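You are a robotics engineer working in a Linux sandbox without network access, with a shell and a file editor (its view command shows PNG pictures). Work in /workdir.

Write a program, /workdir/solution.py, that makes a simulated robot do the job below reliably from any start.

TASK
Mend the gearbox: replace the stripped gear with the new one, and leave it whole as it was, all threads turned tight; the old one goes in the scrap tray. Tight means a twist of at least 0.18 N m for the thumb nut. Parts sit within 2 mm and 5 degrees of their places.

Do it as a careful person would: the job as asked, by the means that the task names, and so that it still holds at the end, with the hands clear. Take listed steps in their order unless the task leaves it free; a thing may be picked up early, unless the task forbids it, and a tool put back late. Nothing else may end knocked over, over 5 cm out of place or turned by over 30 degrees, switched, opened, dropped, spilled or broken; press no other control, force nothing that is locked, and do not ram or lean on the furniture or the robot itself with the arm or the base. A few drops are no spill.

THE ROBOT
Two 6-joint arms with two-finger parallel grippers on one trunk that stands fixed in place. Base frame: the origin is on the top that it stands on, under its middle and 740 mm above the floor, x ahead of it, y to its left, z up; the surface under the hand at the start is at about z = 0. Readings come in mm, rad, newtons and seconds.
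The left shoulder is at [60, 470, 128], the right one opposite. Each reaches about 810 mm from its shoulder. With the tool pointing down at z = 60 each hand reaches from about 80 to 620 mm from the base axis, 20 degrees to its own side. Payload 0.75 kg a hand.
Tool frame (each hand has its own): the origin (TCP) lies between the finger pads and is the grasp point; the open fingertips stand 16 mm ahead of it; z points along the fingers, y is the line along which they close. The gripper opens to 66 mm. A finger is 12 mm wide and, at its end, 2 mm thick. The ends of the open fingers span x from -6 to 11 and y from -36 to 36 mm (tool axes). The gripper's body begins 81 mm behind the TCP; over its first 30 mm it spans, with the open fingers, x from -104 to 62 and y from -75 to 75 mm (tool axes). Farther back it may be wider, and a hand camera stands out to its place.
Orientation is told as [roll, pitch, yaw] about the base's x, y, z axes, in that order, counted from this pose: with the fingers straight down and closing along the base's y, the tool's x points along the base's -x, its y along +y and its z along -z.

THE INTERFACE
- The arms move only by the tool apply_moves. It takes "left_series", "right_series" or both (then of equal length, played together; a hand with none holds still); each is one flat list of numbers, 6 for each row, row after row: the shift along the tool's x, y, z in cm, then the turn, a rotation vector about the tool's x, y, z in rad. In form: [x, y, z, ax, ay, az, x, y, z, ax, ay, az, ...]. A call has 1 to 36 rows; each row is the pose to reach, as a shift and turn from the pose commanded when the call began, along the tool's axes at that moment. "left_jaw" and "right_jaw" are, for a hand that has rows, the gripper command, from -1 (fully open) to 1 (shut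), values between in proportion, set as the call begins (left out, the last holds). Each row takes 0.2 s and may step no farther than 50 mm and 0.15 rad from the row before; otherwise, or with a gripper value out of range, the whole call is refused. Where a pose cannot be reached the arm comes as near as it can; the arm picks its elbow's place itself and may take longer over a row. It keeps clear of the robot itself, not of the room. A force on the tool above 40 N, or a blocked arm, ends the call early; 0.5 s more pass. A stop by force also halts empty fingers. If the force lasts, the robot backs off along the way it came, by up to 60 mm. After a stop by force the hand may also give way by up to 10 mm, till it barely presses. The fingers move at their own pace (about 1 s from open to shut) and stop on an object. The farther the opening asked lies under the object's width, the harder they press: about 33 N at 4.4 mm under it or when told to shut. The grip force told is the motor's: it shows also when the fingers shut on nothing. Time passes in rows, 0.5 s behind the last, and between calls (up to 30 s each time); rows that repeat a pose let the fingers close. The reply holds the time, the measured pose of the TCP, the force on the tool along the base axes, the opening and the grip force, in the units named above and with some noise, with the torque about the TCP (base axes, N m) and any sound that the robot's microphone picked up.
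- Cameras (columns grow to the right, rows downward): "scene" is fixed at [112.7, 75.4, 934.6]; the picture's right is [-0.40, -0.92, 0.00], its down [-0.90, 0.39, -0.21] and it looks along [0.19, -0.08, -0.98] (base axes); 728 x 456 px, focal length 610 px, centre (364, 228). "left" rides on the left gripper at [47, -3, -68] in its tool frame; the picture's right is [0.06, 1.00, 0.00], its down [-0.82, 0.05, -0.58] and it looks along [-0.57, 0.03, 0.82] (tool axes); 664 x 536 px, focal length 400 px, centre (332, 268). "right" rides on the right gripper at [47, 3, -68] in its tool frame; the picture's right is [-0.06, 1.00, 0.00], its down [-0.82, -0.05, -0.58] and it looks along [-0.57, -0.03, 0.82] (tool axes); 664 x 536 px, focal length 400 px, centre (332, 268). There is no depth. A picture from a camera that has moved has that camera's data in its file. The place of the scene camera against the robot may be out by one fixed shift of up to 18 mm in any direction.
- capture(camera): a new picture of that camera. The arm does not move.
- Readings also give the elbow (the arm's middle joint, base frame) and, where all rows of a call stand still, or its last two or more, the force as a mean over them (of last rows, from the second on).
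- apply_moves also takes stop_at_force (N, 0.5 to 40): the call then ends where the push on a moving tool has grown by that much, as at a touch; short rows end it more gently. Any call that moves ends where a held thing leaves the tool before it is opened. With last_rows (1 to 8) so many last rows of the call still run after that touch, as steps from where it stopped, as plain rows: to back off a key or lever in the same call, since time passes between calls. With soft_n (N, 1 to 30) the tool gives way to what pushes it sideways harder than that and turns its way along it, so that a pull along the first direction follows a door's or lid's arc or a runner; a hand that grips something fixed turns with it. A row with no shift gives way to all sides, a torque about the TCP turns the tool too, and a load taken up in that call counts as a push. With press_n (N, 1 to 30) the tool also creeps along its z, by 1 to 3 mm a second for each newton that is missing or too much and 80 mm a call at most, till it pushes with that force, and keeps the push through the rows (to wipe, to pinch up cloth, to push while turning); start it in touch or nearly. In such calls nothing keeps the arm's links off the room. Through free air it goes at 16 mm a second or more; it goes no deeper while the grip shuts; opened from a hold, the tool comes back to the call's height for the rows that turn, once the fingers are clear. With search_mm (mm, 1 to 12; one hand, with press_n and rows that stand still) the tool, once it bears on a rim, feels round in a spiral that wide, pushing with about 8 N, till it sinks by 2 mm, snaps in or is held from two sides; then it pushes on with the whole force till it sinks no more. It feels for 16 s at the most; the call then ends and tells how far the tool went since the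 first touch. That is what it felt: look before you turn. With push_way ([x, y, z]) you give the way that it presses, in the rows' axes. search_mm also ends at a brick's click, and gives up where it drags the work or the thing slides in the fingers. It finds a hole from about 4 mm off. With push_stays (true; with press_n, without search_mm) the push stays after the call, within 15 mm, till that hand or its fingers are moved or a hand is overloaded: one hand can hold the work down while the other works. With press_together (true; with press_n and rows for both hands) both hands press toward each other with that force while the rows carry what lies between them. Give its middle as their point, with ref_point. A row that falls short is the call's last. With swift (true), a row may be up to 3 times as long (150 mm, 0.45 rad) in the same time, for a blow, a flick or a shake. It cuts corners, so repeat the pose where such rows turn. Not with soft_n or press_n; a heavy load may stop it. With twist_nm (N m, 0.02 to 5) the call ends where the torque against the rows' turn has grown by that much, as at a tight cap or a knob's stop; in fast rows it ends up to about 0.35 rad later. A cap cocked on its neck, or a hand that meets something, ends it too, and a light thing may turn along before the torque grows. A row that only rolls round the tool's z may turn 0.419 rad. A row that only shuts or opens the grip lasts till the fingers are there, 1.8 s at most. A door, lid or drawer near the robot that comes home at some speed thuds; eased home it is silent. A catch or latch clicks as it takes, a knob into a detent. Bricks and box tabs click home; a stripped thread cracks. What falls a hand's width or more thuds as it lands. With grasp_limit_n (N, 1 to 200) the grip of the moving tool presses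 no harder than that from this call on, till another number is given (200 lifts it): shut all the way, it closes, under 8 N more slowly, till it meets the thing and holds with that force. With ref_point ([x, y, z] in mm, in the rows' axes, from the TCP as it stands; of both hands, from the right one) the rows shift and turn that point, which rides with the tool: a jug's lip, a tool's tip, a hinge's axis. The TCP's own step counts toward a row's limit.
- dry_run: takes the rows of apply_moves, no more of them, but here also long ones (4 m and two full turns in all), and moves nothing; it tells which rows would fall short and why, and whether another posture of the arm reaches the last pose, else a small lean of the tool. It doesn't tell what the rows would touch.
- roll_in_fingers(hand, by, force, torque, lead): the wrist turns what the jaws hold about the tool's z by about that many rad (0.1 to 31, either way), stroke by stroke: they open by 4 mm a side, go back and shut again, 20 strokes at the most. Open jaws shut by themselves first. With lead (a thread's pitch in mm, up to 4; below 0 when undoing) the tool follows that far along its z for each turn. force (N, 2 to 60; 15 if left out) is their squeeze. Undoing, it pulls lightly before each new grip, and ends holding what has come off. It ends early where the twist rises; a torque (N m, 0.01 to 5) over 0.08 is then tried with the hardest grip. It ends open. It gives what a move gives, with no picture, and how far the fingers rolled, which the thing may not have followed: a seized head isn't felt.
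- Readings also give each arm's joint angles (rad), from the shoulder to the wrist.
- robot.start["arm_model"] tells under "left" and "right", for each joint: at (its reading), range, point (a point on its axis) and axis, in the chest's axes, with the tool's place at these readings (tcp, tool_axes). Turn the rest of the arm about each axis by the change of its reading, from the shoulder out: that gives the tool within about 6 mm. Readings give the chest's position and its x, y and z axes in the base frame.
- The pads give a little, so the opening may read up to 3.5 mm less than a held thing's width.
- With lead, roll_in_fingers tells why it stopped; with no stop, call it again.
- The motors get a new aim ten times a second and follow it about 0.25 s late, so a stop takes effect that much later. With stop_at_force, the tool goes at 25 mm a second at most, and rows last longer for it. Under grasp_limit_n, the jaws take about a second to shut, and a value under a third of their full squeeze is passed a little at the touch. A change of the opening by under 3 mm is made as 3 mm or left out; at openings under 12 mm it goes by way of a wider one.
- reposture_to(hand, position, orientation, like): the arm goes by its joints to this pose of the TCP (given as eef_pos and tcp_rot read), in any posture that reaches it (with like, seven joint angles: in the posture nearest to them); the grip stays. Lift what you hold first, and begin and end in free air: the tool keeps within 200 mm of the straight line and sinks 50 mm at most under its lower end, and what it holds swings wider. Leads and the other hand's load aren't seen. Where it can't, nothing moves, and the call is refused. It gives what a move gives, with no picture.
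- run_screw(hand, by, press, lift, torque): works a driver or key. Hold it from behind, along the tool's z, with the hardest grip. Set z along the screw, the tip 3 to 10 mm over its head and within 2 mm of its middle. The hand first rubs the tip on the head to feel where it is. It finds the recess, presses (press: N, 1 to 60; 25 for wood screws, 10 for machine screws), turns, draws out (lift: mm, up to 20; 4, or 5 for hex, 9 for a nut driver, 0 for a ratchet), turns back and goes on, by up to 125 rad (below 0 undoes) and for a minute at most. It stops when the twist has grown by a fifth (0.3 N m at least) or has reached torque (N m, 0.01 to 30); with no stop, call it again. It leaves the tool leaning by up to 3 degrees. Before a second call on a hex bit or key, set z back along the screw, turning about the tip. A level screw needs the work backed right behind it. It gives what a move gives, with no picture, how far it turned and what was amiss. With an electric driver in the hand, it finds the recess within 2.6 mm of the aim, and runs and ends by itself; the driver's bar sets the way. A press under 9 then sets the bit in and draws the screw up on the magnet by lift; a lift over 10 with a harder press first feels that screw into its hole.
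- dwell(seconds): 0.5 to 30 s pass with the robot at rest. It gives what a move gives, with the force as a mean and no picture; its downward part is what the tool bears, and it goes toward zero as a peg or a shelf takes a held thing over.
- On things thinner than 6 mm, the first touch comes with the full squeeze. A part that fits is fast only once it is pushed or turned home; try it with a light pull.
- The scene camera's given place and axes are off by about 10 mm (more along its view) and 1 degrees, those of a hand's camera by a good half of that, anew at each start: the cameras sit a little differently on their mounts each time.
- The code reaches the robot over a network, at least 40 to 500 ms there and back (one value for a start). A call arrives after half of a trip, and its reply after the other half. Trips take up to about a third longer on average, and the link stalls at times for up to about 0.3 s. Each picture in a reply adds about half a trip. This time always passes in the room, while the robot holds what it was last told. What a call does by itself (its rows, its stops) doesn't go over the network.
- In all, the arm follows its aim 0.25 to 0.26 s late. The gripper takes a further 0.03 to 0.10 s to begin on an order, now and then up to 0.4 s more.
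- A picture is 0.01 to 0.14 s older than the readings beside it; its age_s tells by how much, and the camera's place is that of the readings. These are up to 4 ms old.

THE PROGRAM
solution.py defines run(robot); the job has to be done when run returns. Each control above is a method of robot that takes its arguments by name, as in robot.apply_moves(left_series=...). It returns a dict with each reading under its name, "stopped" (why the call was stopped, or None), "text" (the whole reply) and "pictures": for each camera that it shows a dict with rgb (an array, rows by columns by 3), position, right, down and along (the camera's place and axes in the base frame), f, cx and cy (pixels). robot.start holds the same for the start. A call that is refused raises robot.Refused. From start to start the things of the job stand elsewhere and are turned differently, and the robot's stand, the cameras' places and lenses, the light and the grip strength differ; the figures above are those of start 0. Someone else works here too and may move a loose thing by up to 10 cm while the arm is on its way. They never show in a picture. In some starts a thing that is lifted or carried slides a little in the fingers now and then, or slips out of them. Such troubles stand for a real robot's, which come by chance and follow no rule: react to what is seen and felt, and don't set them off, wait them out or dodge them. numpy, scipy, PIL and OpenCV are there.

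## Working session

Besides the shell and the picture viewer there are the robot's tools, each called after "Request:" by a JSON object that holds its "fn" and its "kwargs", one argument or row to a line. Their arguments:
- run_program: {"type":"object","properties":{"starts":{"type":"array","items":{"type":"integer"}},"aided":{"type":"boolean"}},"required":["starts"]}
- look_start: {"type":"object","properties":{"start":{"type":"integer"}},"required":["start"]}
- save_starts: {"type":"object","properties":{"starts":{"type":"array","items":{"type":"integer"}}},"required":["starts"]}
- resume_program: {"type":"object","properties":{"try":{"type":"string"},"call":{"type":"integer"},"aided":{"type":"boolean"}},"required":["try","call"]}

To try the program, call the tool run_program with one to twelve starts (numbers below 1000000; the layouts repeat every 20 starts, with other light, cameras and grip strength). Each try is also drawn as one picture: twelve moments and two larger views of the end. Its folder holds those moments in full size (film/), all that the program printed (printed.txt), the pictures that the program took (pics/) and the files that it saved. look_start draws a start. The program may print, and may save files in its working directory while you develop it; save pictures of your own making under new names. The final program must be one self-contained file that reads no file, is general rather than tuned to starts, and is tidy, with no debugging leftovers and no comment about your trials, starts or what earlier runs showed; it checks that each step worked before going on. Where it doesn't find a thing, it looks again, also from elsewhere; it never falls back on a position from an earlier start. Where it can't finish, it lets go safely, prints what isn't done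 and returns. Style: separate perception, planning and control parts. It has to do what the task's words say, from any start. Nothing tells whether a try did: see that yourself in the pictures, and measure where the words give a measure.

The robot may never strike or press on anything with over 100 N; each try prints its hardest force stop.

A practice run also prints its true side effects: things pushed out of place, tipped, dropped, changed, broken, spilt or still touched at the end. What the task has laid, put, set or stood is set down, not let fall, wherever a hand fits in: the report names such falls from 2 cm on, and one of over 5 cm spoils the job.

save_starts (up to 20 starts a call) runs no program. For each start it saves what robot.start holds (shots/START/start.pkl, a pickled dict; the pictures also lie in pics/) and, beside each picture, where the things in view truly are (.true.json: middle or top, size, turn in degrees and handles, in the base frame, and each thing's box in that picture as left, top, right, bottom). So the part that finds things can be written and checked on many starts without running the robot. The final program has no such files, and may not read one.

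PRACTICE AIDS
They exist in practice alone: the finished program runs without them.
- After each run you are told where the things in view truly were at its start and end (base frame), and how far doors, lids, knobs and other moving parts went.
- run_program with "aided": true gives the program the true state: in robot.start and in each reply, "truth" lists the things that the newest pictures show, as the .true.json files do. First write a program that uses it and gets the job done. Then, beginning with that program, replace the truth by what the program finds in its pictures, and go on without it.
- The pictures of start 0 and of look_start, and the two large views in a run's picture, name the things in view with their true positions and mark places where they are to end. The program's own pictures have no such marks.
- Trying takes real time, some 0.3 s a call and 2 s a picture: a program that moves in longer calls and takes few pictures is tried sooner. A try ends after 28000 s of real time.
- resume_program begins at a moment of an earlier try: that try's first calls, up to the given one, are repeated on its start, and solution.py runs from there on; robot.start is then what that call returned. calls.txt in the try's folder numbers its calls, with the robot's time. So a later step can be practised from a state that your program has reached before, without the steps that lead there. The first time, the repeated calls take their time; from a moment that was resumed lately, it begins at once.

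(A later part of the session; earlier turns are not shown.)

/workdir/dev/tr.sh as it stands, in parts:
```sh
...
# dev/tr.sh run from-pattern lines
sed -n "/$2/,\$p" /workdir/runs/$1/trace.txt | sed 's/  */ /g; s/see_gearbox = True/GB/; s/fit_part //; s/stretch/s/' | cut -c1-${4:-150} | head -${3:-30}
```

```bash
cd /workdir; grep -a "TOSS\|FOUND\|RESULT\|!!\|tip_down\|hand_over" runs/035_start153/trace.txt | cut -c1-200 | head -50; grep -an "row 1 steps" runs/035_start153/*.txt | head -3 | cut -c1-300
```

```text
#141 t289 TOSS new gear 1.868610964201148 cost 2 [136.    75.   141.85]
#155 t310 !! find the left arm refused a move (row 1 steps farther than a row can; nothing moved)
#165 t319 !! find the left arm refused a move (row 1 steps farther than a row can; nothing moved)
#175 t328 !! find the left arm refused a move (row 1 steps farther than a row can; nothing moved)
#185 t337 !! find the left arm refused a move (row 1 steps farther than a row can; nothing moved)
#185 t337 RESULT False (array([-104.,  -67.,   41.]), 64)
#188 t340 !! pick_up the left arm refused a move (row 1 steps farther than a row can; nothing moved)
#190 t342 !! recover the left arm refused a move (it found no way there; nothing moved)
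runs/035_start153/printed.txt:1:Setback: the left arm refused a move (row 1 steps farther than a row can; nothing moved).
runs/035_start153/printed.txt:2:Setback: the left arm refused a move (row 1 steps farther than a row can; nothing moved).
runs/035_start153/printed.txt:3:Setback: the left arm refused a move (row 1 steps farther than a row can; nothing moved).
```

```bash
cd /workdir; grep -a -A1 "^#1\(4[6-9]\|5[0-9]\|6[0-5]\|8[5-9]\|90\) " runs/035_start153/replies.txt | grep -av "^--" | cut -c1-420; grep -a "^#1[45]" runs/035_start153/trace.txt | cut -c1-200
```

```text
#146 apply_moves {'left_series': '2 rows last [-1.44794, 0.02284, 0.39372, -0.00115, 0.00293, -0.00761]'}
   t: 302.1 | eef_pos: [136.3, 75.4, 230.2] | tcp_rot: [2.925, -1.286, -2.797] | wrist_force: [-0.2, 0.7, -2.7] | ft_torque: [-0.04, 0.01, -0.01] | gripper_width: 32.0 | grasp_force: 0.0 | joint angles: [1.838, 0.506, 0.0, 1.735, -1.559, 2.04, 2.126]
#147 apply_moves {'left_series': '1 rows last [0.0, 0.0, 0.0, 0.0, 0.0, 0.0]'}
   t: 303.1 | eef_pos: [136.2, 75.3, 230.5] | tcp_rot: [2.931, -1.288, -2.803] | wrist_force: [0.3, 1.0, -2.2] | mean force: [0.14, 0.19, -2.35] | ft_torque: [-0.07, 0.01, -0.02] | gripper_width: 32.0 | grasp_force: 0.0 | joint angles: [1.838, 0.506, 0.0, 1.733, -1.559, 2.04, 2.124]
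#148 apply_moves {'left_series': '31 rows last [1.37152, 6.08228, 1.45588, 1.36487, 1.40839, 0.96003]', 'left_jaw': -1.0}
   t: 304.4 | eef_pos: [136.4, 75.9, 229.9] | tcp_rot: [2.863, -1.295, -2.726] | wrist_force: [0.3, 1.8, -1.7] | ft_torque: [-0.07, -0.03, 0.03] | gripper_width: 66.0 | grasp_force: 0.0 | joint angles: [1.838, 0.504, 0.0, 1.728, -1.546, 2.04, 2.107] | left hand out of reach, approached as far as the arm can: row 2 (row 2: the arm would meet the robot's body; short by 2.0 mm and 0.07 rad)
#149 capture {'camera': 'left'}
#150 reposture_to {'hand': 'left', 'position': [136.48774, 76.17473, 236.97701], 'orientation': [2.93451, -1.30362, -2.79995], 'like': [1.83868, 0.50445, 0.0, 1.72785, -1.54615, 2.04108, 2.10677]}
   t: 305.8 | eef_pos: [136.7, 75.2, 229.0] | tcp_rot: [2.854, -1.299, -2.719] | wrist_force: [-0.7, -3.0, -0.2] | ft_torque: [0.0, 0.01, 0.06] | gripper_width: 66.0 | grasp_force: 0.1 | joint angles: [1.838, 0.504, 0.0, 1.726, -1.545, 2.035, 2.107]
#151 apply_moves {'left_series': '23 rows last [-1.17546, 0.31385, -3.99421, 0.06707, 1.84662, -0.08774]', 'left_jaw': -1.0}
   t: 307.0 | eef_pos: [136.7, 75.2, 228.9] | tcp_rot: [2.852, -1.299, -2.717] | wrist_force: [-0.9, -2.2, -1.7] | ft_torque: [0.0, -0.02, 0.04] | gripper_width: 66.0 | grasp_force: 0.1 | joint angles: [1.838, 0.504, 0.0, 1.728, -1.545, 2.035, 2.107] | left hand out of reach, approached as far as the arm can: row 2 (row 2: the arm would meet the robot's body; short by 3.0 mm and 0.087 rad)
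#152 capture {'camera': 'left'}
#153 reposture_to {'hand': 'left', 'position': [136.78401, 75.45477, 236.00402], 'orientation': [2.92446, -1.30779, -2.79194], 'like': [1.83846, 0.50548, 0.0, 1.72637, -1.5435, 2.0366, 2.1064]}
   t: 308.5 | eef_pos: [136.8, 75.1, 228.8] | tcp_rot: [2.85, -1.299, -2.716] | wrist_force: [-0.3, -0.2, -0.3] | ft_torque: [-0.01, -0.01, 0.05] | gripper_width: 66.0 | grasp_force: 0.1 | joint angles: [1.838, 0.504, 0.0, 1.728, -1.545, 2.035, 2.107]
#154 apply_moves {'left_series': '36 rows last [1.68319, 0.57304, 7.18788, 2.14368, 0.49554, 1.86255]', 'left_jaw': -1.0}
   t: 309.8 | eef_pos: [136.8, 75.1, 228.8] | tcp_rot: [2.85, -1.299, -2.716] | wrist_force: [-0.2, 0.2, 0.2] | ft_torque: [-0.01, -0.05, 0.08] | gripper_width: 66.0 | grasp_force: 0.0 | joint angles: [1.838, 0.504, 0.0, 1.728, -1.545, 2.035, 2.107] | left hand out of reach, approached as far as the arm can: row 2 (row 2: the arm would meet the robot's body; short by 4.0 mm and 0.07 rad)
#155 apply_moves {'left_series': '9 rows last [1.17491, 0.65703, 8.03456, 2.35767, 0.05447, 1.79006]', 'left_jaw': -1.0}
REFUSED row 1 steps farther than a row can; nothing moved
#156 apply_moves {'left_series': '3 rows last [0.0, 0.0, 0.0, 0.0, 0.0, 0.0]', 'left_jaw': -1.0}
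   t: 311.5 | eef_pos: [136.8, 75.1, 228.7] | tcp_rot: [2.848, -1.298, -2.716] | wrist_force: [-0.6, 0.1, 0.2] | mean force: [-0.24, 0.19, -0.04] | ft_torque: [0.03, -0.02, 0.05] | gripper_width: 66.0 | grasp_force: 0.0 | joint angles: [1.838, 0.504, 0.0, 1.728, -1.545, 2.035, 2.107]
#157 reposture_to {'hand': 'left', 'position': [136.88058, 75.34839, 235.8063], 'orientation': [2.92015, -1.30683, -2.79063], 'like': [1.83865, 0.5048, 0.0, 1.72898, -1.545, 2.03454, 2.10686]}
   t: 312.5 | eef_pos: [136.8, 75.1, 228.7] | tcp_rot: [2.848, -1.298, -2.716] | wrist_force: [0.5, 0.2, 1.0] | ft_torque: [0.01, -0.03, 0.05] | gripper_width: 66.0 | grasp_force: 0.1 | joint angles: [1.838, 0.504, 0.0, 1.728, -1.545, 2.035, 2.107]
#158 apply_moves {'left_series': '31 rows last [0.81091, 6.17144, 1.62364, 1.37504, 1.37662, 0.93912]', 'left_jaw': -1.0}
   t: 313.7 | eef_pos: [136.8, 75.1, 228.7] | tcp_rot: [2.848, -1.298, -2.716] | wrist_force: [0.2, 1.7, 0.3] | ft_torque: [-0.03, -0.04, -0.01] | gripper_width: 66.0 | grasp_force: 0.1 | joint angles: [1.838, 0.504, 0.0, 1.728, -1.545, 2.035, 2.107] | left hand out of reach, approached as far as the arm can: row 2 (row 2: the arm would meet the robot's body; short by 3.0 mm and 0.087 rad)
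#159 capture {'camera': 'left'}
#160 reposture_to {'hand': 'left', 'position': [136.88058, 75.34839, 235.8063], 'orientation': [2.92015, -1.30683, -2.79063], 'like': [1.83865, 0.5048, 0.0, 1.72898, -1.545, 2.03454, 2.10686]}
   t: 315.3 | eef_pos: [136.8, 75.0, 228.7] | tcp_rot: [2.848, -1.3, -2.716] | wrist_force: [-0.1, 1.7, 0.0] | ft_torque: [-0.02, -0.05, 0.01] | gripper_width: 66.0 | grasp_force: 0.0 | joint angles: [1.838, 0.504, 0.0, 1.728, -1.545, 2.035, 2.107]
#161 apply_moves {'left_series': '23 rows last [-1.27553, 0.38816, -3.99831, 0.06502, 1.84262, -0.09371]', 'left_jaw': -1.0}
   t: 316.4 | eef_pos: [136.8, 75.0, 228.7] | tcp_rot: [2.848, -1.3, -2.716] | wrist_force: [0.4, 1.8, 0.6] | ft_torque: [-0.09, -0.06, -0.01] | gripper_width: 66.0 | grasp_force: 0.0 | joint angles: [1.838, 0.504, 0.0, 1.728, -1.545, 2.035, 2.107] | left hand out of reach, approached as far as the arm can: row 1 (row 1: the arm would meet the robot's body; short by 3.0 mm and 0.035 rad)
#162 capture {'camera': 'left'}
#163 reposture_to {'hand': 'left', 'position': [136.88131, 75.24744, 235.81206], 'orientation': [2.92074, -1.30883, -2.79124], 'like': [1.83877, 0.50448, 0.0, 1.72801, -1.54373, 2.03369, 2.10682]}
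   t: 317.8 | eef_pos: [137.2, 74.2, 228.1] | tcp_rot: [2.841, -1.302, -2.714] | wrist_force: [0.0, -1.6, -0.7] | ft_torque: [-0.02, -0.03, 0.05] | gripper_width: 66.0 | grasp_force: 0.0 | joint angles: [1.838, 0.504, 0.0, 1.726, -1.545, 2.03, 2.107]
#164 apply_moves {'left_series': '36 rows last [1.66226, 0.60896, 7.18693, 2.14032, 0.49731, 1.86145]', 'left_jaw': -1.0}
   t: 319.0 | eef_pos: [137.3, 74.1, 228.0] | tcp_rot: [2.839, -1.302, -2.712] | wrist_force: [-0.8, -3.0, -0.3] | ft_torque: [0.0, -0.02, 0.05] | gripper_width: 66.0 | grasp_force: 0.0 | joint angles: [1.838, 0.504, 0.0, 1.728, -1.545, 2.028, 2.107] | left hand out of reach, approached as far as the arm can: row 2 (row 2: the arm would meet the robot's body; short by 4.0 mm and 0.052 rad)
#165 apply_moves {'left_series': '9 rows last [1.07132, 0.82616, 8.01681, 2.34984, 0.06016, 1.79053]', 'left_jaw': -1.0}
REFUSED row 1 steps farther than a row can; nothing moved
#185 apply_moves {'left_series': '9 rows last [0.97832, 0.98415, 8.02543, 2.34132, 0.06377, 1.79427]', 'left_jaw': -1.0}
REFUSED row 1 steps farther than a row can; nothing moved
#186 reposture_to {'hand': 'left', 'position': [137.57112, 73.21512, 234.59608], 'orientation': [2.90185, -1.31608, -2.78242], 'like': [1.83857, 0.50409, 0.0, 1.72738, -1.54304, 2.02077, 2.10558]}
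   t: 338.6 | eef_pos: [137.5, 73.0, 227.4] | tcp_rot: [2.827, -1.307, -2.705] | wrist_force: [-0.5, 0.9, 1.4] | ft_torque: [-0.01, -0.07, 0.01] | gripper_width: 66.0 | grasp_force: 0.0 | joint angles: [1.838, 0.504, 0.0, 1.726, -1.543, 2.021, 2.105]
#187 apply_moves {'left_series': '36 rows last [15.75392, 15.52641, 21.18972, 0.49318, 2.30682, 0.47423]', 'left_jaw': -0.3242424242424242}
   t: 339.7 | eef_pos: [137.8, 71.9, 226.7] | tcp_rot: [2.819, -1.31, -2.702] | wrist_force: [-0.9, -2.6, 0.0] | ft_torque: [-0.02, -0.03, 0.05] | gripper_width: 44.0 | grasp_force: 0.1 | joint angles: [1.838, 0.504, 0.0, 1.726, -1.543, 2.016, 2.105] | left hand out of reach, approached as far as the arm can: row 1 (row 1: the arm would meet the robot's body; short by 4.0 mm and 0.052 rad)
#188 apply_moves {'left_series': '2 rows last [15.33268, 15.49103, 21.2936, 0.5149, 2.30009, 0.45787]', 'left_jaw': -0.3242424242424242}
REFUSED row 1 steps farther than a row can; nothing moved
#189 apply_moves {'left_series': '3 rows last [0.0, 0.0, 0.0, 0.0, 0.0, 0.0]', 'left_jaw': -0.696969696969697}
   t: 341.7 | eef_pos: [137.8, 71.9, 226.6] | tcp_rot: [2.817, -1.31, -2.7] | wrist_force: [-0.3, -1.1, -0.2] | mean force: [-0.22, -0.91, -0.65] | ft_torque: [-0.1, -0.03, -0.05] | gripper_width: 56.0 | grasp_force: 0.1 | joint angles: [1.838, 0.504, 0.0, 1.726, -1.543, 2.016, 2.105]
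#190 reposture_to {'hand': 'left', 'position': [137.86476, 72.09765, 233.84002], 'orientation': [2.89281, -1.3192, -2.77841], 'like': [1.83845, 0.50463, 0.0, 1.72675, -1.54297, 2.01457, 2.10527]}
REFUSED it found no way there; nothing moved
#14 t31   see_gearbox  = True [0.95 n431 c1 d(-0.4 0.2 0.3|0.1 0.1)]
#141 t289   fit_part  new gear [283.4 363.  121.3]  = [283.5 362.9 121. ] [0.93 n173 c0 d(0.1 0.1 -0.3|0.0 -0.0)]
#141 t289 TOSS new gear 1.868610964201148 cost 2 [136.    75.   141.85]
#143 t298 > let_go new gear
#147 t303 == RETRIEVE new gear CK
#147 t303 > find new gear
#155 t310 !! find the left arm refused a move (row 1 steps farther than a row can; nothing moved)
#155 t310 > recover
#157 t312 > find new gear
```

```bash
cd /workdir; for s in 146 148 154 155; do echo "--- $s"; grep -a "TOSS\|FOUND\|RESULT\|!!\|tip_down\|hand_over" runs/035_start$s/trace.txt | sed 's/array//g' | cut -c1-130 | awk '{ $2=""; print }' | sed -E 's/([0-9]\.[0-9]{2})[0-9]+/\1/g' | tr -s ' ' | head -42; done; grep -al "out of reach" runs/03*/replies.txt runs/029*/replies.txt
```

```text
--- 146
#139 TOSS new gear 1.82 cost 2 [229. 240. 134.27]
#158 FOUND new gear [ -74. -178. 18.] 10 TRUE (([ -75., -178., 15.]), 10)
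#183 RESULT True (([ -78., -102., 20.]), 0)
#198 TOSS left nut 1.50 cost 0 [235. 243. 126.56]
#217 FOUND left nut [-142. -99. 22.] 91 TRUE (([-143., -99., 23.]), 90)
#229 > tip_down left nut
#256 FOUND left nut [-146. -108. 18.] 0 TRUE (([-147., -107., 17.]), 0)
#256 RESULT True (([-147., -107., 17.]), 0)
#270 TOSS new gear 1.75 cost 2 [337. 294. 123.59]
#284 RESULT True (([-202., 20., 20.]), 0)
#295 TOSS left nut 1.88 cost 2 [232. 249. 144.28]
#314 FOUND left nut [-168. -43. 17.] 1 TRUE (([-170., -44., 18.]), 13)
#338 RESULT True (([-139., -98., 17.]), 0)
#350 TOSS new gear 1.76 cost 2 [337. 294. 125.26]
#369 FOUND new gear [-151. -6. 22.] 0 TRUE (([-153., -6., 20.]), 0)
#390 RESULT True (([-202., 17., 20.]), 0)
#407 TOSS side cost 1 [232. 249. 30.64]
#427 FOUND left nut [-167. -76. 23.] 91 TRUE (([-167., -75., 23.]), 90)
#438 > tip_down left nut
#466 FOUND left nut [-154. -94. 18.] 0 TRUE (([-154., -93., 17.]), 0)
#466 RESULT True (([-154., -93., 17.]), 0)
#479 TOSS new gear 1.83 cost 2 [337. 294. 137.19]
#498 FOUND new gear [-152. 2. 23.] 0 TRUE (([-153., 2., 20.]), 0)
#518 RESULT True (([-200., 17., 20.]), 0)
--- 148
#143 !! pick_up the right nut is not where it was
#159 FOUND right nut [ 95. -109. 18.] 0 TRUE (([ 97., -105., 17.]), 0)
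#159 RESULT True (([ 97., -105., 17.]), 0)
#172 TOSS new gear 1.88 cost 2 [286. 204. 144.87]
#191 FOUND new gear [-187. 5. 22.] 0 TRUE (([-186., 10., 20.]), 0)
#211 RESULT True (([-197., 32., 20.]), 0)
#218 !! pick_up the right nut is not where it was
#234 FOUND right nut [ 95. -109. 18.] 0 TRUE (([ 97., -105., 17.]), 0)
#234 RESULT True (([ 97., -105., 17.]), 0)
#240 !! pick_up the new gear is not where it was
#256 FOUND new gear [-286. 70. 22.] 0 TRUE (([-285., 73., 20.]), 0)
#256 RESULT True (([-285., 73., 20.]), 0)
#267 TOSS right nut 1.64 cost 0 [ 319. -135. 144.65]
#287 FOUND right nut [167. -65. 22.] 91 TRUE (([168., -60., 23.]), 90)
#297 !! pick_up the part slipped out of the fingers
#314 FOUND right nut [184. -44. 19.] 0 TRUE (([185., -39., 17.]), 0)
#337 RESULT True (([167., -77., 17.]), 0)
#350 TOSS new gear 1.92 cost 99 [283. 204. 151.38]
#359 RESULT True (([-287., 63., 20.]), 0)
#372 TOSS right nut 1.33 cost 0 [ 319. -135. 109.76]
#391 FOUND right nut [166. -94. 18.] 180 TRUE (([167., -89., 17.]), 180)
#402 > hand_over right nut
#428 RESULT True (([-146., -89., 17.]), 0)
#445 TOSS new gear 1.90 cost 2 [385. 240. 148.]
#464 FOUND new gear [-153. 5. 22.] 0 TRUE (([-152., 10., 20.]), 0)
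#485 RESULT True (([-198., 34., 20.]), 0)
#499 TOSS side cost 1 [292. 207. 30.74]
#519 FOUND right nut [-176. -54. 24.] 90 TRUE (([-175., -50., 23.]), 90)
#536 > tip_down right nut
#570 FOUND right nut [-181. -60. 18.] 0 TRUE (([-179., -55., 17.]), 0)
#570 RESULT True (([-179., -55., 17.]), 0)
#582 TOSS new gear 1.82 cost 2 [385. 240. 134.95]
#601 FOUND new gear [-144. -8. 22.] 0 TRUE (([-142., -2., 20.]), 0)
#620 RESULT True (([-197., 35., 20.]), 0)
--- 154
#139 TOSS new gear 1.94 cost 99 [268. 264. 153.76]
#148 RESULT True (([-268., 24., 20.]), 0)
#160 TOSS side cost 1 [262. 204. 31.32]
#180 FOUND left nut [-200. 2. 24.] 91 TRUE (([-199., 2., 23.]), 90)
#192 > tip_down left nut
#212 FOUND left nut [-198. 7. 19.] 0 TRUE (([-196., 7., 17.]), 0)
#212 RESULT True (([-196., 7., 17.]), 0)
#225 TOSS new gear 1.79 cost 2 [268. 276. 130.]
#239 RESULT True (([-272., 13., 20.]), 0)
#256 TOSS left nut 1.56 cost 0 [262. 204. 131.6]
#275 FOUND left nut [-205. 8. 23.] 91 TRUE (([-204., 8., 23.]), 90)
#287 > tip_down left nut
#307 FOUND left nut [-207. 6. 19.] 0 TRUE (([-206., 6., 17.]), 0)
#307 RESULT True (([-206., 6., 17.]), 0)
#320 TOSS new gear 1.80 cost 2 [277. 282. 130.84]
#334 RESULT True (([-274., 22., 20.]), 0)
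#345 TOSS side cost 2 [262. 204. 30.17]
#365 FOUND left nut [-201. 3. 24.] 92 TRUE (([-200., 2., 23.]), 90)
#379 > tip_down left nut
#399 FOUND left nut [-202. 7. 18.] 0 TRUE (([-202., 6., 17.]), 0)
#399 RESULT True (([-202., 6., 17.]), 0)
#411 TOSS new gear 1.77 cost 2 [268. 279. 126.04]
#425 RESULT True (([-273., 14., 20.]), 0)
#437 TOSS left nut 1.89 cost 2 [262. 204. 146.32]
#457 FOUND left nut [-188. -23. 23.] 92 TRUE (([-187., -24., 23.]), 90)
#475 > tip_down left nut
#495 FOUND left nut [-203. -1. 19.] 0 TRUE (([-203., -2., 17.]), 0)
#495 RESULT True (([-203., -2., 17.]), 0)
#506 TOSS new gear 1.98 cost 99 [274. 273. 159.51]
#515 RESULT True (([-274., 14., 20.]), 0)
#529 TOSS side cost 1 [262. 204. 30.41]
#549 FOUND left nut [-204. 4. 24.] 92 TRUE (([-201., 3., 23.]), 90)
#562 > tip_down left nut
#582 FOUND left nut [-203. 6. 19.] 0 TRUE (([-202., 5., 17.]), 0)
#582 RESULT True (([-202., 5., 17.]), 0)
--- 155
#145 !! pick_up the new gear has been moved
#148 RESULT True (([-244., -117., 20.]), 0)
#164 TOSS side cost 1 [394. 198. 30.96]
#184 FOUND left nut [-182. -71. 23.] 91 TRUE (([-178., -72., 23.]), 90)
#195 > tip_down left nut
#215 FOUND left nut [-178. -71. 19.] 0 TRUE (([-174., -72., 17.]), 0)
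#215 RESULT True (([-174., -72., 17.]), 0)
#225 TOSS new gear 1.91 cost 2 [343. 162. 149.29]
#244 FOUND new gear [-22. -97. 23.] 0 TRUE (([ -20., -100., 20.]), 0)
#265 RESULT True (([ -19., -111., 20.]), 0)
#280 TOSS side cost 17 [394. 198. 27.57]
#300 FOUND left nut [-159. -73. 22.] 97 TRUE (([-155., -75., 23.]), 90)
#312 > tip_down left nut
#332 FOUND left nut [-172. -70. 18.] 0 TRUE (([-169., -71., 17.]), 0)
#332 RESULT True (([-169., -71., 17.]), 0)
#348 TOSS new gear 1.78 cost 2 [340. 162. 127.82]
#367 FOUND new gear [-141. -91. 32.] 15 TRUE (([-139., -93., 28.]), 16)
#387 RESULT True (([-118., -120., 20.]), 0)
#402 TOSS side cost 1 [394. 213. 30.7]
#422 FOUND left nut [-174. -71. 23.] 95 TRUE (([-170., -72., 22.]), 90)
#433 > tip_down left nut
#453 FOUND left nut [-189. -75. 19.] 0 TRUE (([-185., -77., 17.]), 0)
#453 RESULT True (([-185., -77., 17.]), 0)
#464 TOSS new gear 1.93 cost 99 [349. 168. 152.49]
#473 RESULT True (([-119., -120., 20.]), 0)
#485 TOSS left nut 1.68 cost 2 [394. 213. 111.35]
#504 FOUND left nut [-136. -84. 18.] 8 TRUE (([-132., -86., 18.]), 8)
#529 RESULT True (([-179., -86., 17.]), 0)
runs/035_start153/replies.txt
```

```bash
cd /workdir; grep -a "^#\(13[0-9]\|14[0-3]\|21[2-8]\|23[5-9]\|240\|25[7-9]\|26[0-7]\) " runs/035_start148/trace.txt | cut -c1-260
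```

```text
#132 t249   fit_part  right nut [283.1 -69.3  33.9]  = [283.1 -69.3  34.1] [0.98 n124 c0 d(0.0 -0.0 0.1|-0.3 -0.4)]
#133 t252 > let_go right nut
#137 t256   fit_part  right nut [283.9 -68.2   9.2]  = [282.3 -70.   11.5] [0.93 n171 c2 d(-0.9 2.2 2.3|-0.1 -0.0)]
#137 t256 > pick_up right nut right [-7.5  0.  19.9]
#141 t264   fit_part  right nut [282.3 -70.   11.5]  = [281.4 -69.7  11.3] [0.94 n117 c0 d(0.6 0.6 -0.2|-0.0 0.0)]
#143 t267   fit_part  right nut [281.4 -69.7  11.3]  = None [0.90 n168 c0 d(-0.2 0.0 -0.1|-0.0 0.0)]
#143 t267   find_lying  right nut 140 = False
#143 t267 !! pick_up the right nut is not where it was
#143 t267 > recover
#216 t445   fit_part  right nut [283.2 -69.2  11.3]  = [281.4 -69.4  11. ] [0.91 n117 c0 d(-1.4 1.2 -0.2|-0.1 -0.0)]
#218 t447   fit_part  right nut [281.4 -69.4  11. ]  = None [0.91 n169 c0 d(0.1 -0.0 0.1|-0.1 -0.0)]
#218 t447   find_lying  right nut 140 = False
#218 t447 !! pick_up the right nut is not where it was
#218 t447 > recover
#238 t510   fit_part  new gear [385.  239.4  11.1]  = [384.8 239.5  11.9] [0.99 n253 c0 d(-0.1 0.3 0.7|0.2 0.1)]
#240 t513   fit_part  new gear [384.8 239.5  11.9]  = None [0.01 n217 c0 d(0.3 0.2 -0.1|-0.1 -0.1)]
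#240 t513   find_lying  new gear 140 = False
#240 t513 !! pick_up the new gear is not where it was
#240 t513 > recover
#260 t572   fit_part  right nut [283.3 -68.9  11.3]  = [282.2 -69.6  14.4] [0.86 n116 c1 d(-1.2 0.4 3.1|0.0 -0.0)]
#262 t575   fit_part  right nut [282.2 -69.6  14.4]  = [282.6 -69.1  11.9] [0.93 n172 c1 d(0.6 -0.0 -2.5|0.0 -0.2)]
#263 t577   settle 0 0.52 stretch 468
#267 t583   fit_part  right nut [281.6 -68.8 116.1]  = [281.6 -69.  114.7] [0.98 n124 c2 d(-0.1 -0.2 -1.4|-0.1 -0.2)]
#267 t583 TOSS right nut 1.6401975273722211 cost 0 [ 319.   -135.    144.65]
```

```bash
cd /workdir; cat src/40_bench.py
```

```text
# =====================================================================
# Perception: what is known of the bench
# =====================================================================

class Bench:
    """Where the gearbox and the parts are, kept up to date from the hand cameras' pictures."""
    MIDDLE = flat_pose(320, 0, 0, -np.pi / 2)
    XS, YS = np.arange(70, 560, 3.0), np.arange(-480, 480, 3.0)

    def __init__(self, start):
        chains = {side: Chain(start["arm_model"][side], np.array(start["chest position"])) for side in SIDES}
        mounts = {side: inverse(read_pose(start, side)) @ Picture(start["pictures"][side]).camera for side in SIDES}
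        self.calibration = Calibration(chains, mounts)
        self.calibration.put_gearbox(self.MIDDLE)
        self.nuts = [Part(side + " nut", NUT, "brass", flat_pose(x, 0, 93), True) for side, x in zip(SIDES, STUDS)]
        self.bar = Part("bar", BAR, "grey", flat_pose(0, 0, POST_TOP), True)
        self.red = Part("red gear", HUB_GEAR, "red", flat_pose(PINS[2], 0, 63), True)
        self.blue = Part("blue gear", PINION_GEAR, "blue", flat_pose(PINS[1], 0, 55), True)
        self.old = Part("stripped gear", WORN_GEAR, "brass", flat_pose(PINS[0], 0, 47), True)
        self.new = Part("new gear", PINION_GEAR, "white", self.old.seat, place=self.MIDDLE, lost=True)
        self.tray = Part("scrap tray", TRAY, "red", place=self.MIDDLE, lost=True)
        self.parts = [*self.nuts, self.bar, self.red, self.blue, self.old, self.new, self.tray]
        self.levels = np.full((len(self.XS), len(self.YS)), np.nan)

    @property
    def gearbox(self):
        return self.calibration.gearbox()

    def pose_of(self, part):
        return self.gearbox @ part.seat if part.seated else part.place

    def aim_picture(self, picture):
        """Give a picture the camera's pose as it is now believed to be."""
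        picture.camera = self.calibration.camera(picture.side, picture.joints)
        return picture

    def tool_in(self, picture):
        return self.calibration.tool(picture.side, picture.joints)

    def see_fingers(self, picture, opening):
        """Learn how the camera sits on the hand from the fingers' outline."""
        def predict(state):
            return inverse(self.calibration.mount(picture.side, state))
        expected, doubt = self.calibration.expect(predict)
        fit = fit_shapes(picture, finger_shapes(opening), expected, doubt)
        if fit.share > 0.8:
            self.calibration.learn(predict, doubt, fit)
        return fit.share > 0.8

    def gearbox_shapes(self, picture, without=None):
        shapes = list(HOUSING)
        for part in self.parts:
            if part.seated and part is not without:
                shapes.append(Placed(part.kind.shapes, part.seat, shown=part.kind is BAR))
                if part.kind is NUT:
                    shapes.append(Rod(part.seat[0, 3], 0, 13.5, part.seat[2, 3], part.seat[2, 3] + 21, shown=()))
            elif part.grip is not None and part is not without:
                shapes.append(Placed(part.kind.shapes, inverse(self.gearbox) @ self.tool_in(picture) @ part.grip, False))
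            elif part.place is not None and part is not without and not part.lost and self.over_gearbox(part.place, 20):
                shapes.append(Placed(part.kind.shapes, inverse(self.gearbox) @ part.place, False))
        return shapes

    def gearbox_colours(self):
        colours = list(HOUSING_COLOURS)
        for part in self.parts:
            if part.seated:
                name, height, points = part.face
                colours.append((name, height + part.seat[2, 3], points + part.seat[:2, 3]))
        return colours

    def gearbox_in_view(self, picture):
        """Whether enough of the gearbox's outline is in a picture to tell where it is."""
        points, _ = visible_edges(picture, self.gearbox_shapes(picture), inverse(picture.camera) @ self.gearbox)
        return len(points) > 55

    def see_gearbox(self, picture, reach=130, swing=0.8):
        """Fit the gearbox where it is expected, else search for it; learn from the fit."""
        calibration, shapes = self.calibration, self.gearbox_shapes(picture)

        def predict(state):
            return inverse(calibration.camera(picture.side, picture.joints, state)) @ calibration.gearbox(state)

        def sound(fit, count=40):
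            return fit.share > 0.7 and fit.count > count and fit.cost < 30

        expected, belief = calibration.expect(predict)
        doubt, fit = belief, None
        if belief[0, 0] + belief[1, 1] < 9 ** 2:
            fit = fit_shapes(picture, shapes, expected, doubt)
        if fit is None or not sound(fit, 20):
            doubt = spread(5, 5, *np.minimum(np.sqrt(np.diag(belief)[2:5]), (8, 0.04, 0.04)), 0.05)
            guesses = search_colours(picture, self.gearbox_colours(), self.gearbox, reach,
                                     np.arange(-swing, swing, 0.07), cell=4.0, count=2)
            starts = [inverse(picture.camera) @ guess for guess, score in guesses if score > 0.3]
            fit = max((fit_shapes(picture, shapes, start, doubt) for start in starts + [expected]),
                      key=lambda fit: sound(fit) * fit.merit * min(fit.count, 150))
            if not sound(fit):
                return False
            gone = change_between(expected, fit.seen)
            if gone @ np.linalg.solve(belief + fit.doubt, gone) > 25:
                calibration.gearbox_moved(3 + np.linalg.norm(gone[:2]) + 100 * abs(gone[5]))
        calibration.learn(predict, doubt, fit)
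        self.aim_picture(picture)
        return True

    def screens(self, picture, part, where):
        """The shapes that may hide a part, in its own frame."""
        return [Placed(self.gearbox_shapes(picture, part), inverse(where) @ self.gearbox, shown=False)]

    def solids(self, without):
        """All that a hand has to keep off, in the base frame."""
        return [Placed(HOUSING, self.gearbox)] + [
            Placed(part.kind.walls or part.kind.shapes, self.pose_of(part))
            for part in self.parts if part is not without and part.grip is None and not part.lost]

    def fit_part(self, picture, part, expected, sigmas):
        """The part's pose in the base frame, if the picture shows it near the expected one."""
        others = self.screens(picture, part, expected)
        fit = fit_thing(picture, part.kind, inverse(picture.camera) @ expected, spread(*sigmas), others)
        where = picture.camera @ fit.seen
        name, height, points = part.face
        points = lifted(points, height + 0.5 if where[2, 2] > 0.8 else part.kind.waist)
        points = points[~others[0].hides(carry(inverse(expected), picture.camera[:3, 3]), points)]
        match = picture.colour_at(name, carry(where, points), np.nan)
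        coloured = np.isfinite(match).sum() > 2 and np.nanmean(match) > 0.35
        return where if coloured and fit.share > part.kind.share and fit.count > 25 and fit.cost < 30 else None

    def see_lying(self, picture, part, sigma):
        """Measure a loose part anew, about sigma from where it was last seen."""
        lean = min(0.01 + sigma / 100, part.kind.lean) + min(0.3 * np.sin(tilt_of(part.place)), 0.08)
        where = self.fit_part(picture, part, part.place, (sigma, sigma, sigma, lean, lean, sigma / 100))
        if where is not None:
            part.place = where
        return where is not None

    def see_held(self, picture, part):
        """Measure how a part sits in the fingers; it may have slid or swung between them."""
        tool = self.tool_in(picture)
        for wide in (1, 4):
            sigmas = wide * np.array([1.2, 1.2, 1.0, 0.015, 0.025, 0.015])
            where = self.fit_part(picture, part, tool @ part.grip, sigmas)
            if where is not None:
                part.grip = inverse(tool) @ where
                return True
        return False

    def find_lying(self, pictures, part, reach):
        """Search pictures for a part that lies on the board or the table, within reach of its last place."""
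        turns = (0.0,) if part.kind.teeth else np.arange(-np.pi / 2, np.pi / 2, 0.06)
        near = flat_pose(*part.place[:2, 3], BOARD_TOP, yaw_of(part.place))
        cell, lean = min(3.0, part.kind.size[1] / 6), part.kind.lean
        twins = [other.place[:2, 3] for other in self.parts if other is not part and other.colour == part.colour
                 and other.place is not None and not other.lost]
        found = [(score - np.linalg.norm(guess[:3, 3] - picture.camera[:3, 3]) / 2000, guess, picture)
                 for picture in map(self.aim_picture, pictures)
                 for guess, score in search_colours(picture, part.colours("green or wood"), near, reach, turns, cell)
                 if score > 0.55 and guess[0, 3] < self.XS[-1] and not self.over_gearbox(guess)
                 and all(np.linalg.norm(twin - guess[:2, 3]) > 25 for twin in twins)]
        for _, guess, picture in sorted(found, key=lambda entry: -entry[0]):
            where = self.fit_part(picture, part, guess, (4, 4, 5, lean, lean, 0.05))
            if where is not None:
                part.place, part.lost = where, False
                return True
        return False

    def guess_poses(self, pictures, part, middle, reach):
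        """Rough poses near a point, any way up and on top of anything, at which the pictures may show a part."""
        random, count, kind = np.random.default_rng(int(abs(middle).sum())), 24000, part.kind
        offsets = random.normal(0, reach, (20 * count, 2)) * np.sqrt(random.random((20 * count, 1)))
        places = np.c_[middle[:2] + offsets, random.uniform(2, STUD_TOP + 10, 20 * count)]
        beside = np.abs(carry(inverse(self.gearbox), places))[:, :2] > np.add((123, 62), kind.size[0] / 2)
        places[beside.any(1), 2] *= 0.4
        matches = np.array([picture.colour_at(part.colour, places + (4, 4, 0), np.nan) for picture in pictures])
        weights = (np.nansum(matches, 0) / (np.isfinite(matches).sum(0) + 0.3)) ** 3 + 1e-9
        for twin in self.parts:
            if twin is not part and twin.colour == part.colour and twin.grip is None and not twin.lost:
                weights *= np.linalg.norm(places - twin.kind.middle_of(self.pose_of(twin)), axis=1) > 15
        places = places[random.choice(len(places), count, p=weights / weights.sum())]
        leans = random.normal(size=(count, 3)) * ((1, 1, 0) if kind.teeth else (0.9, 0.3, 0)) * random.random((count, 1))
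        yaws = yaw_of(part.place) + random.normal(0, 0.8, (count, 1)) * random.random((count, 1))
        axes = (Rotation.from_rotvec(yaws * Z) * Rotation.from_rotvec(leans)).as_matrix()
        return search_poses(pictures, part, places, axes, random)

    def weigh_pose(self, pictures, part, where, lean):
        """Fit a part to several pictures in turn; give the fit's merit and the pose."""
        kind, doubt, merit = part.kind, spread(4, 4, 4, lean, lean, 0.05), -5.0 * len(pictures) * (lean > 0.1)
        for count, picture in enumerate(pictures * 2):
            others, seen = self.screens(picture, part, where), inverse(picture.camera) @ where
            if count < len(pictures):
                fit = refine(picture, kind.shapes + others, seen, doubt, seen, (8, 5.5, 4, 2.5, 1.5)[2 * bool(count):])
            else:
                fit = fit_thing(picture, kind, seen, doubt, others)
                merit += fit.count * (fit.share - 0.55) - fit.cost
                merit += 400 * plain_underside(picture, fit.seen, others) if kind in GEARS else 0
            where, doubt = picture.camera @ fit.seen, fit.doubt + spread(0.8, 0.8, 0.8, lean / 10, lean / 10, 0.02)
        return merit, where

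    def see_astray(self, pictures, part, guess):
        """Measure a part near a rough pose, trying each way that it may lie."""
        kind = part.kind
        ways = [(guess[:3, :3], 0.2), (levelled(guess)[:3, :3], 0.01)]
        if kind in GEARS:
            ways += [(guess[:3, :3] @ turn(0.25 * way), 0.2) for way in (X, Y, -X, -Y)]
        if kind.teeth:
            ways += [(axes @ turn(np.pi * X), lean) for axes, lean in ways]
        if kind is NUT:
            ways += [(turn(k * np.pi / 6 * Z) @ turn(np.pi / 2 * X), 0.2) for k in range(12)]
        if kind is BAR:
            ways += [(guess[:3, :3] @ turn(roll * X), 0.2) for roll in (-0.8, -0.4, 0.4, 0.8, 1.4)]
        starts = [(pose(kind.middle_of(guess), axes) @ pose(-kind.waist * Z), lean) for axes, lean in ways]
        where = max((self.weigh_pose(pictures, part, *start) for start in starts), key=lambda result: result[0])[1]
        if kind is BAR and where[2, 2] < 0:
            where = where @ pose(kind.size[2] * Z, turn(np.pi * X))
        if kind.teeth:
            where = where @ flat_pose(0, 0, 0, np.arctan2(where[2, 1], where[2, 0]))
        if sum(self.fit_part(picture, part, where, (1.5, 1.5, 1.5, 0.03, 0.03, 0.02)) is not None for picture in pictures) < 2:
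            return False
        part.place, part.lost = where, False
        part.astray |= tilt_of(where) > 0.15 or where[2, 3] > 2 * BOARD_TOP
        return True

    def see_seated(self, picture, part):
        """Whether the part is in its place in the gearbox; a nut may stand anywhere along its thread."""
        seat, play = self.gearbox @ part.seat, THREAD_LENGTH / 2 * (part.kind is NUT)
        where = self.fit_part(picture, part, shifted(seat, play * Z), (1, 1, 3, 0.02, 0.02, 0.01))
        return where is not None and self.off_seat(part, shifted(where, -play * Z)) < 2.5 + play

    def over_gearbox(self, where, margin=0.0):
        return bool(np.all(np.abs(carry(inverse(self.gearbox), where[:3, 3])[:2]) < np.array([113, 52]) + margin))

    def in_tray(self, part):
        if part.place is None or part.lost or self.tray.lost:
            return False
        return np.abs(carry(inverse(self.tray.place), part.place[:3, 3])[:2]).max() < 25

    def off_seat(self, part, where):
        """How far the farthest point of a part's underside is from where it belongs."""
        seat = self.gearbox @ part.seat
        rim = lifted(square(1, 1) * part.kind.size[:2], 0)
        if part.kind.teeth:
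            where, rim = turned_like(where, seat), rim / np.sqrt(2)
        return np.linalg.norm(carry(where, rim) - carry(seat, rim), axis=1).max()

    def block(self, spot):
        """Note that the ground about a spot is not bare after all."""
        self.levels[np.linalg.norm(level_grid(self.XS, self.YS, spot[2, 3]) - spot[:3, 3], axis=-1) < 30] = np.nan

    def map_ground(self, pictures):
        """Find where the board, or the table beside it, is bare."""
        def seen_as(name, z):
            grid = level_grid(self.XS, self.YS, z)
            views = [picture.colour_at(name, grid, 0) * (np.linalg.norm(grid - picture.camera[:3, 3], axis=-1) < 600)
                     for picture in map(self.aim_picture, pictures)]
            return cv2.morphologyEx((np.max(views, axis=0) > 0.6).astype(np.uint8), cv2.MORPH_CLOSE, np.ones((2, 2)))
        green, wood = seen_as("green", BOARD_TOP), seen_as("wood", 0.0)
        solid = cv2.findNonZero(cv2.morphologyEx(green, cv2.MORPH_OPEN, np.ones((7, 7))))
        if solid is not None:
            board = cv2.fillConvexPoly(np.zeros_like(green), cv2.boxPoints(cv2.minAreaRect(solid)).astype(np.int32), 1)
            self.levels[(wood > 0) & (cv2.dilate(board, np.ones((5, 5))) == 0)] = 0.0
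            self.levels[(green > 0) & (board > 0)] = BOARD_TOP
```

View /workdir/runs/035_start148/i_143.jpg

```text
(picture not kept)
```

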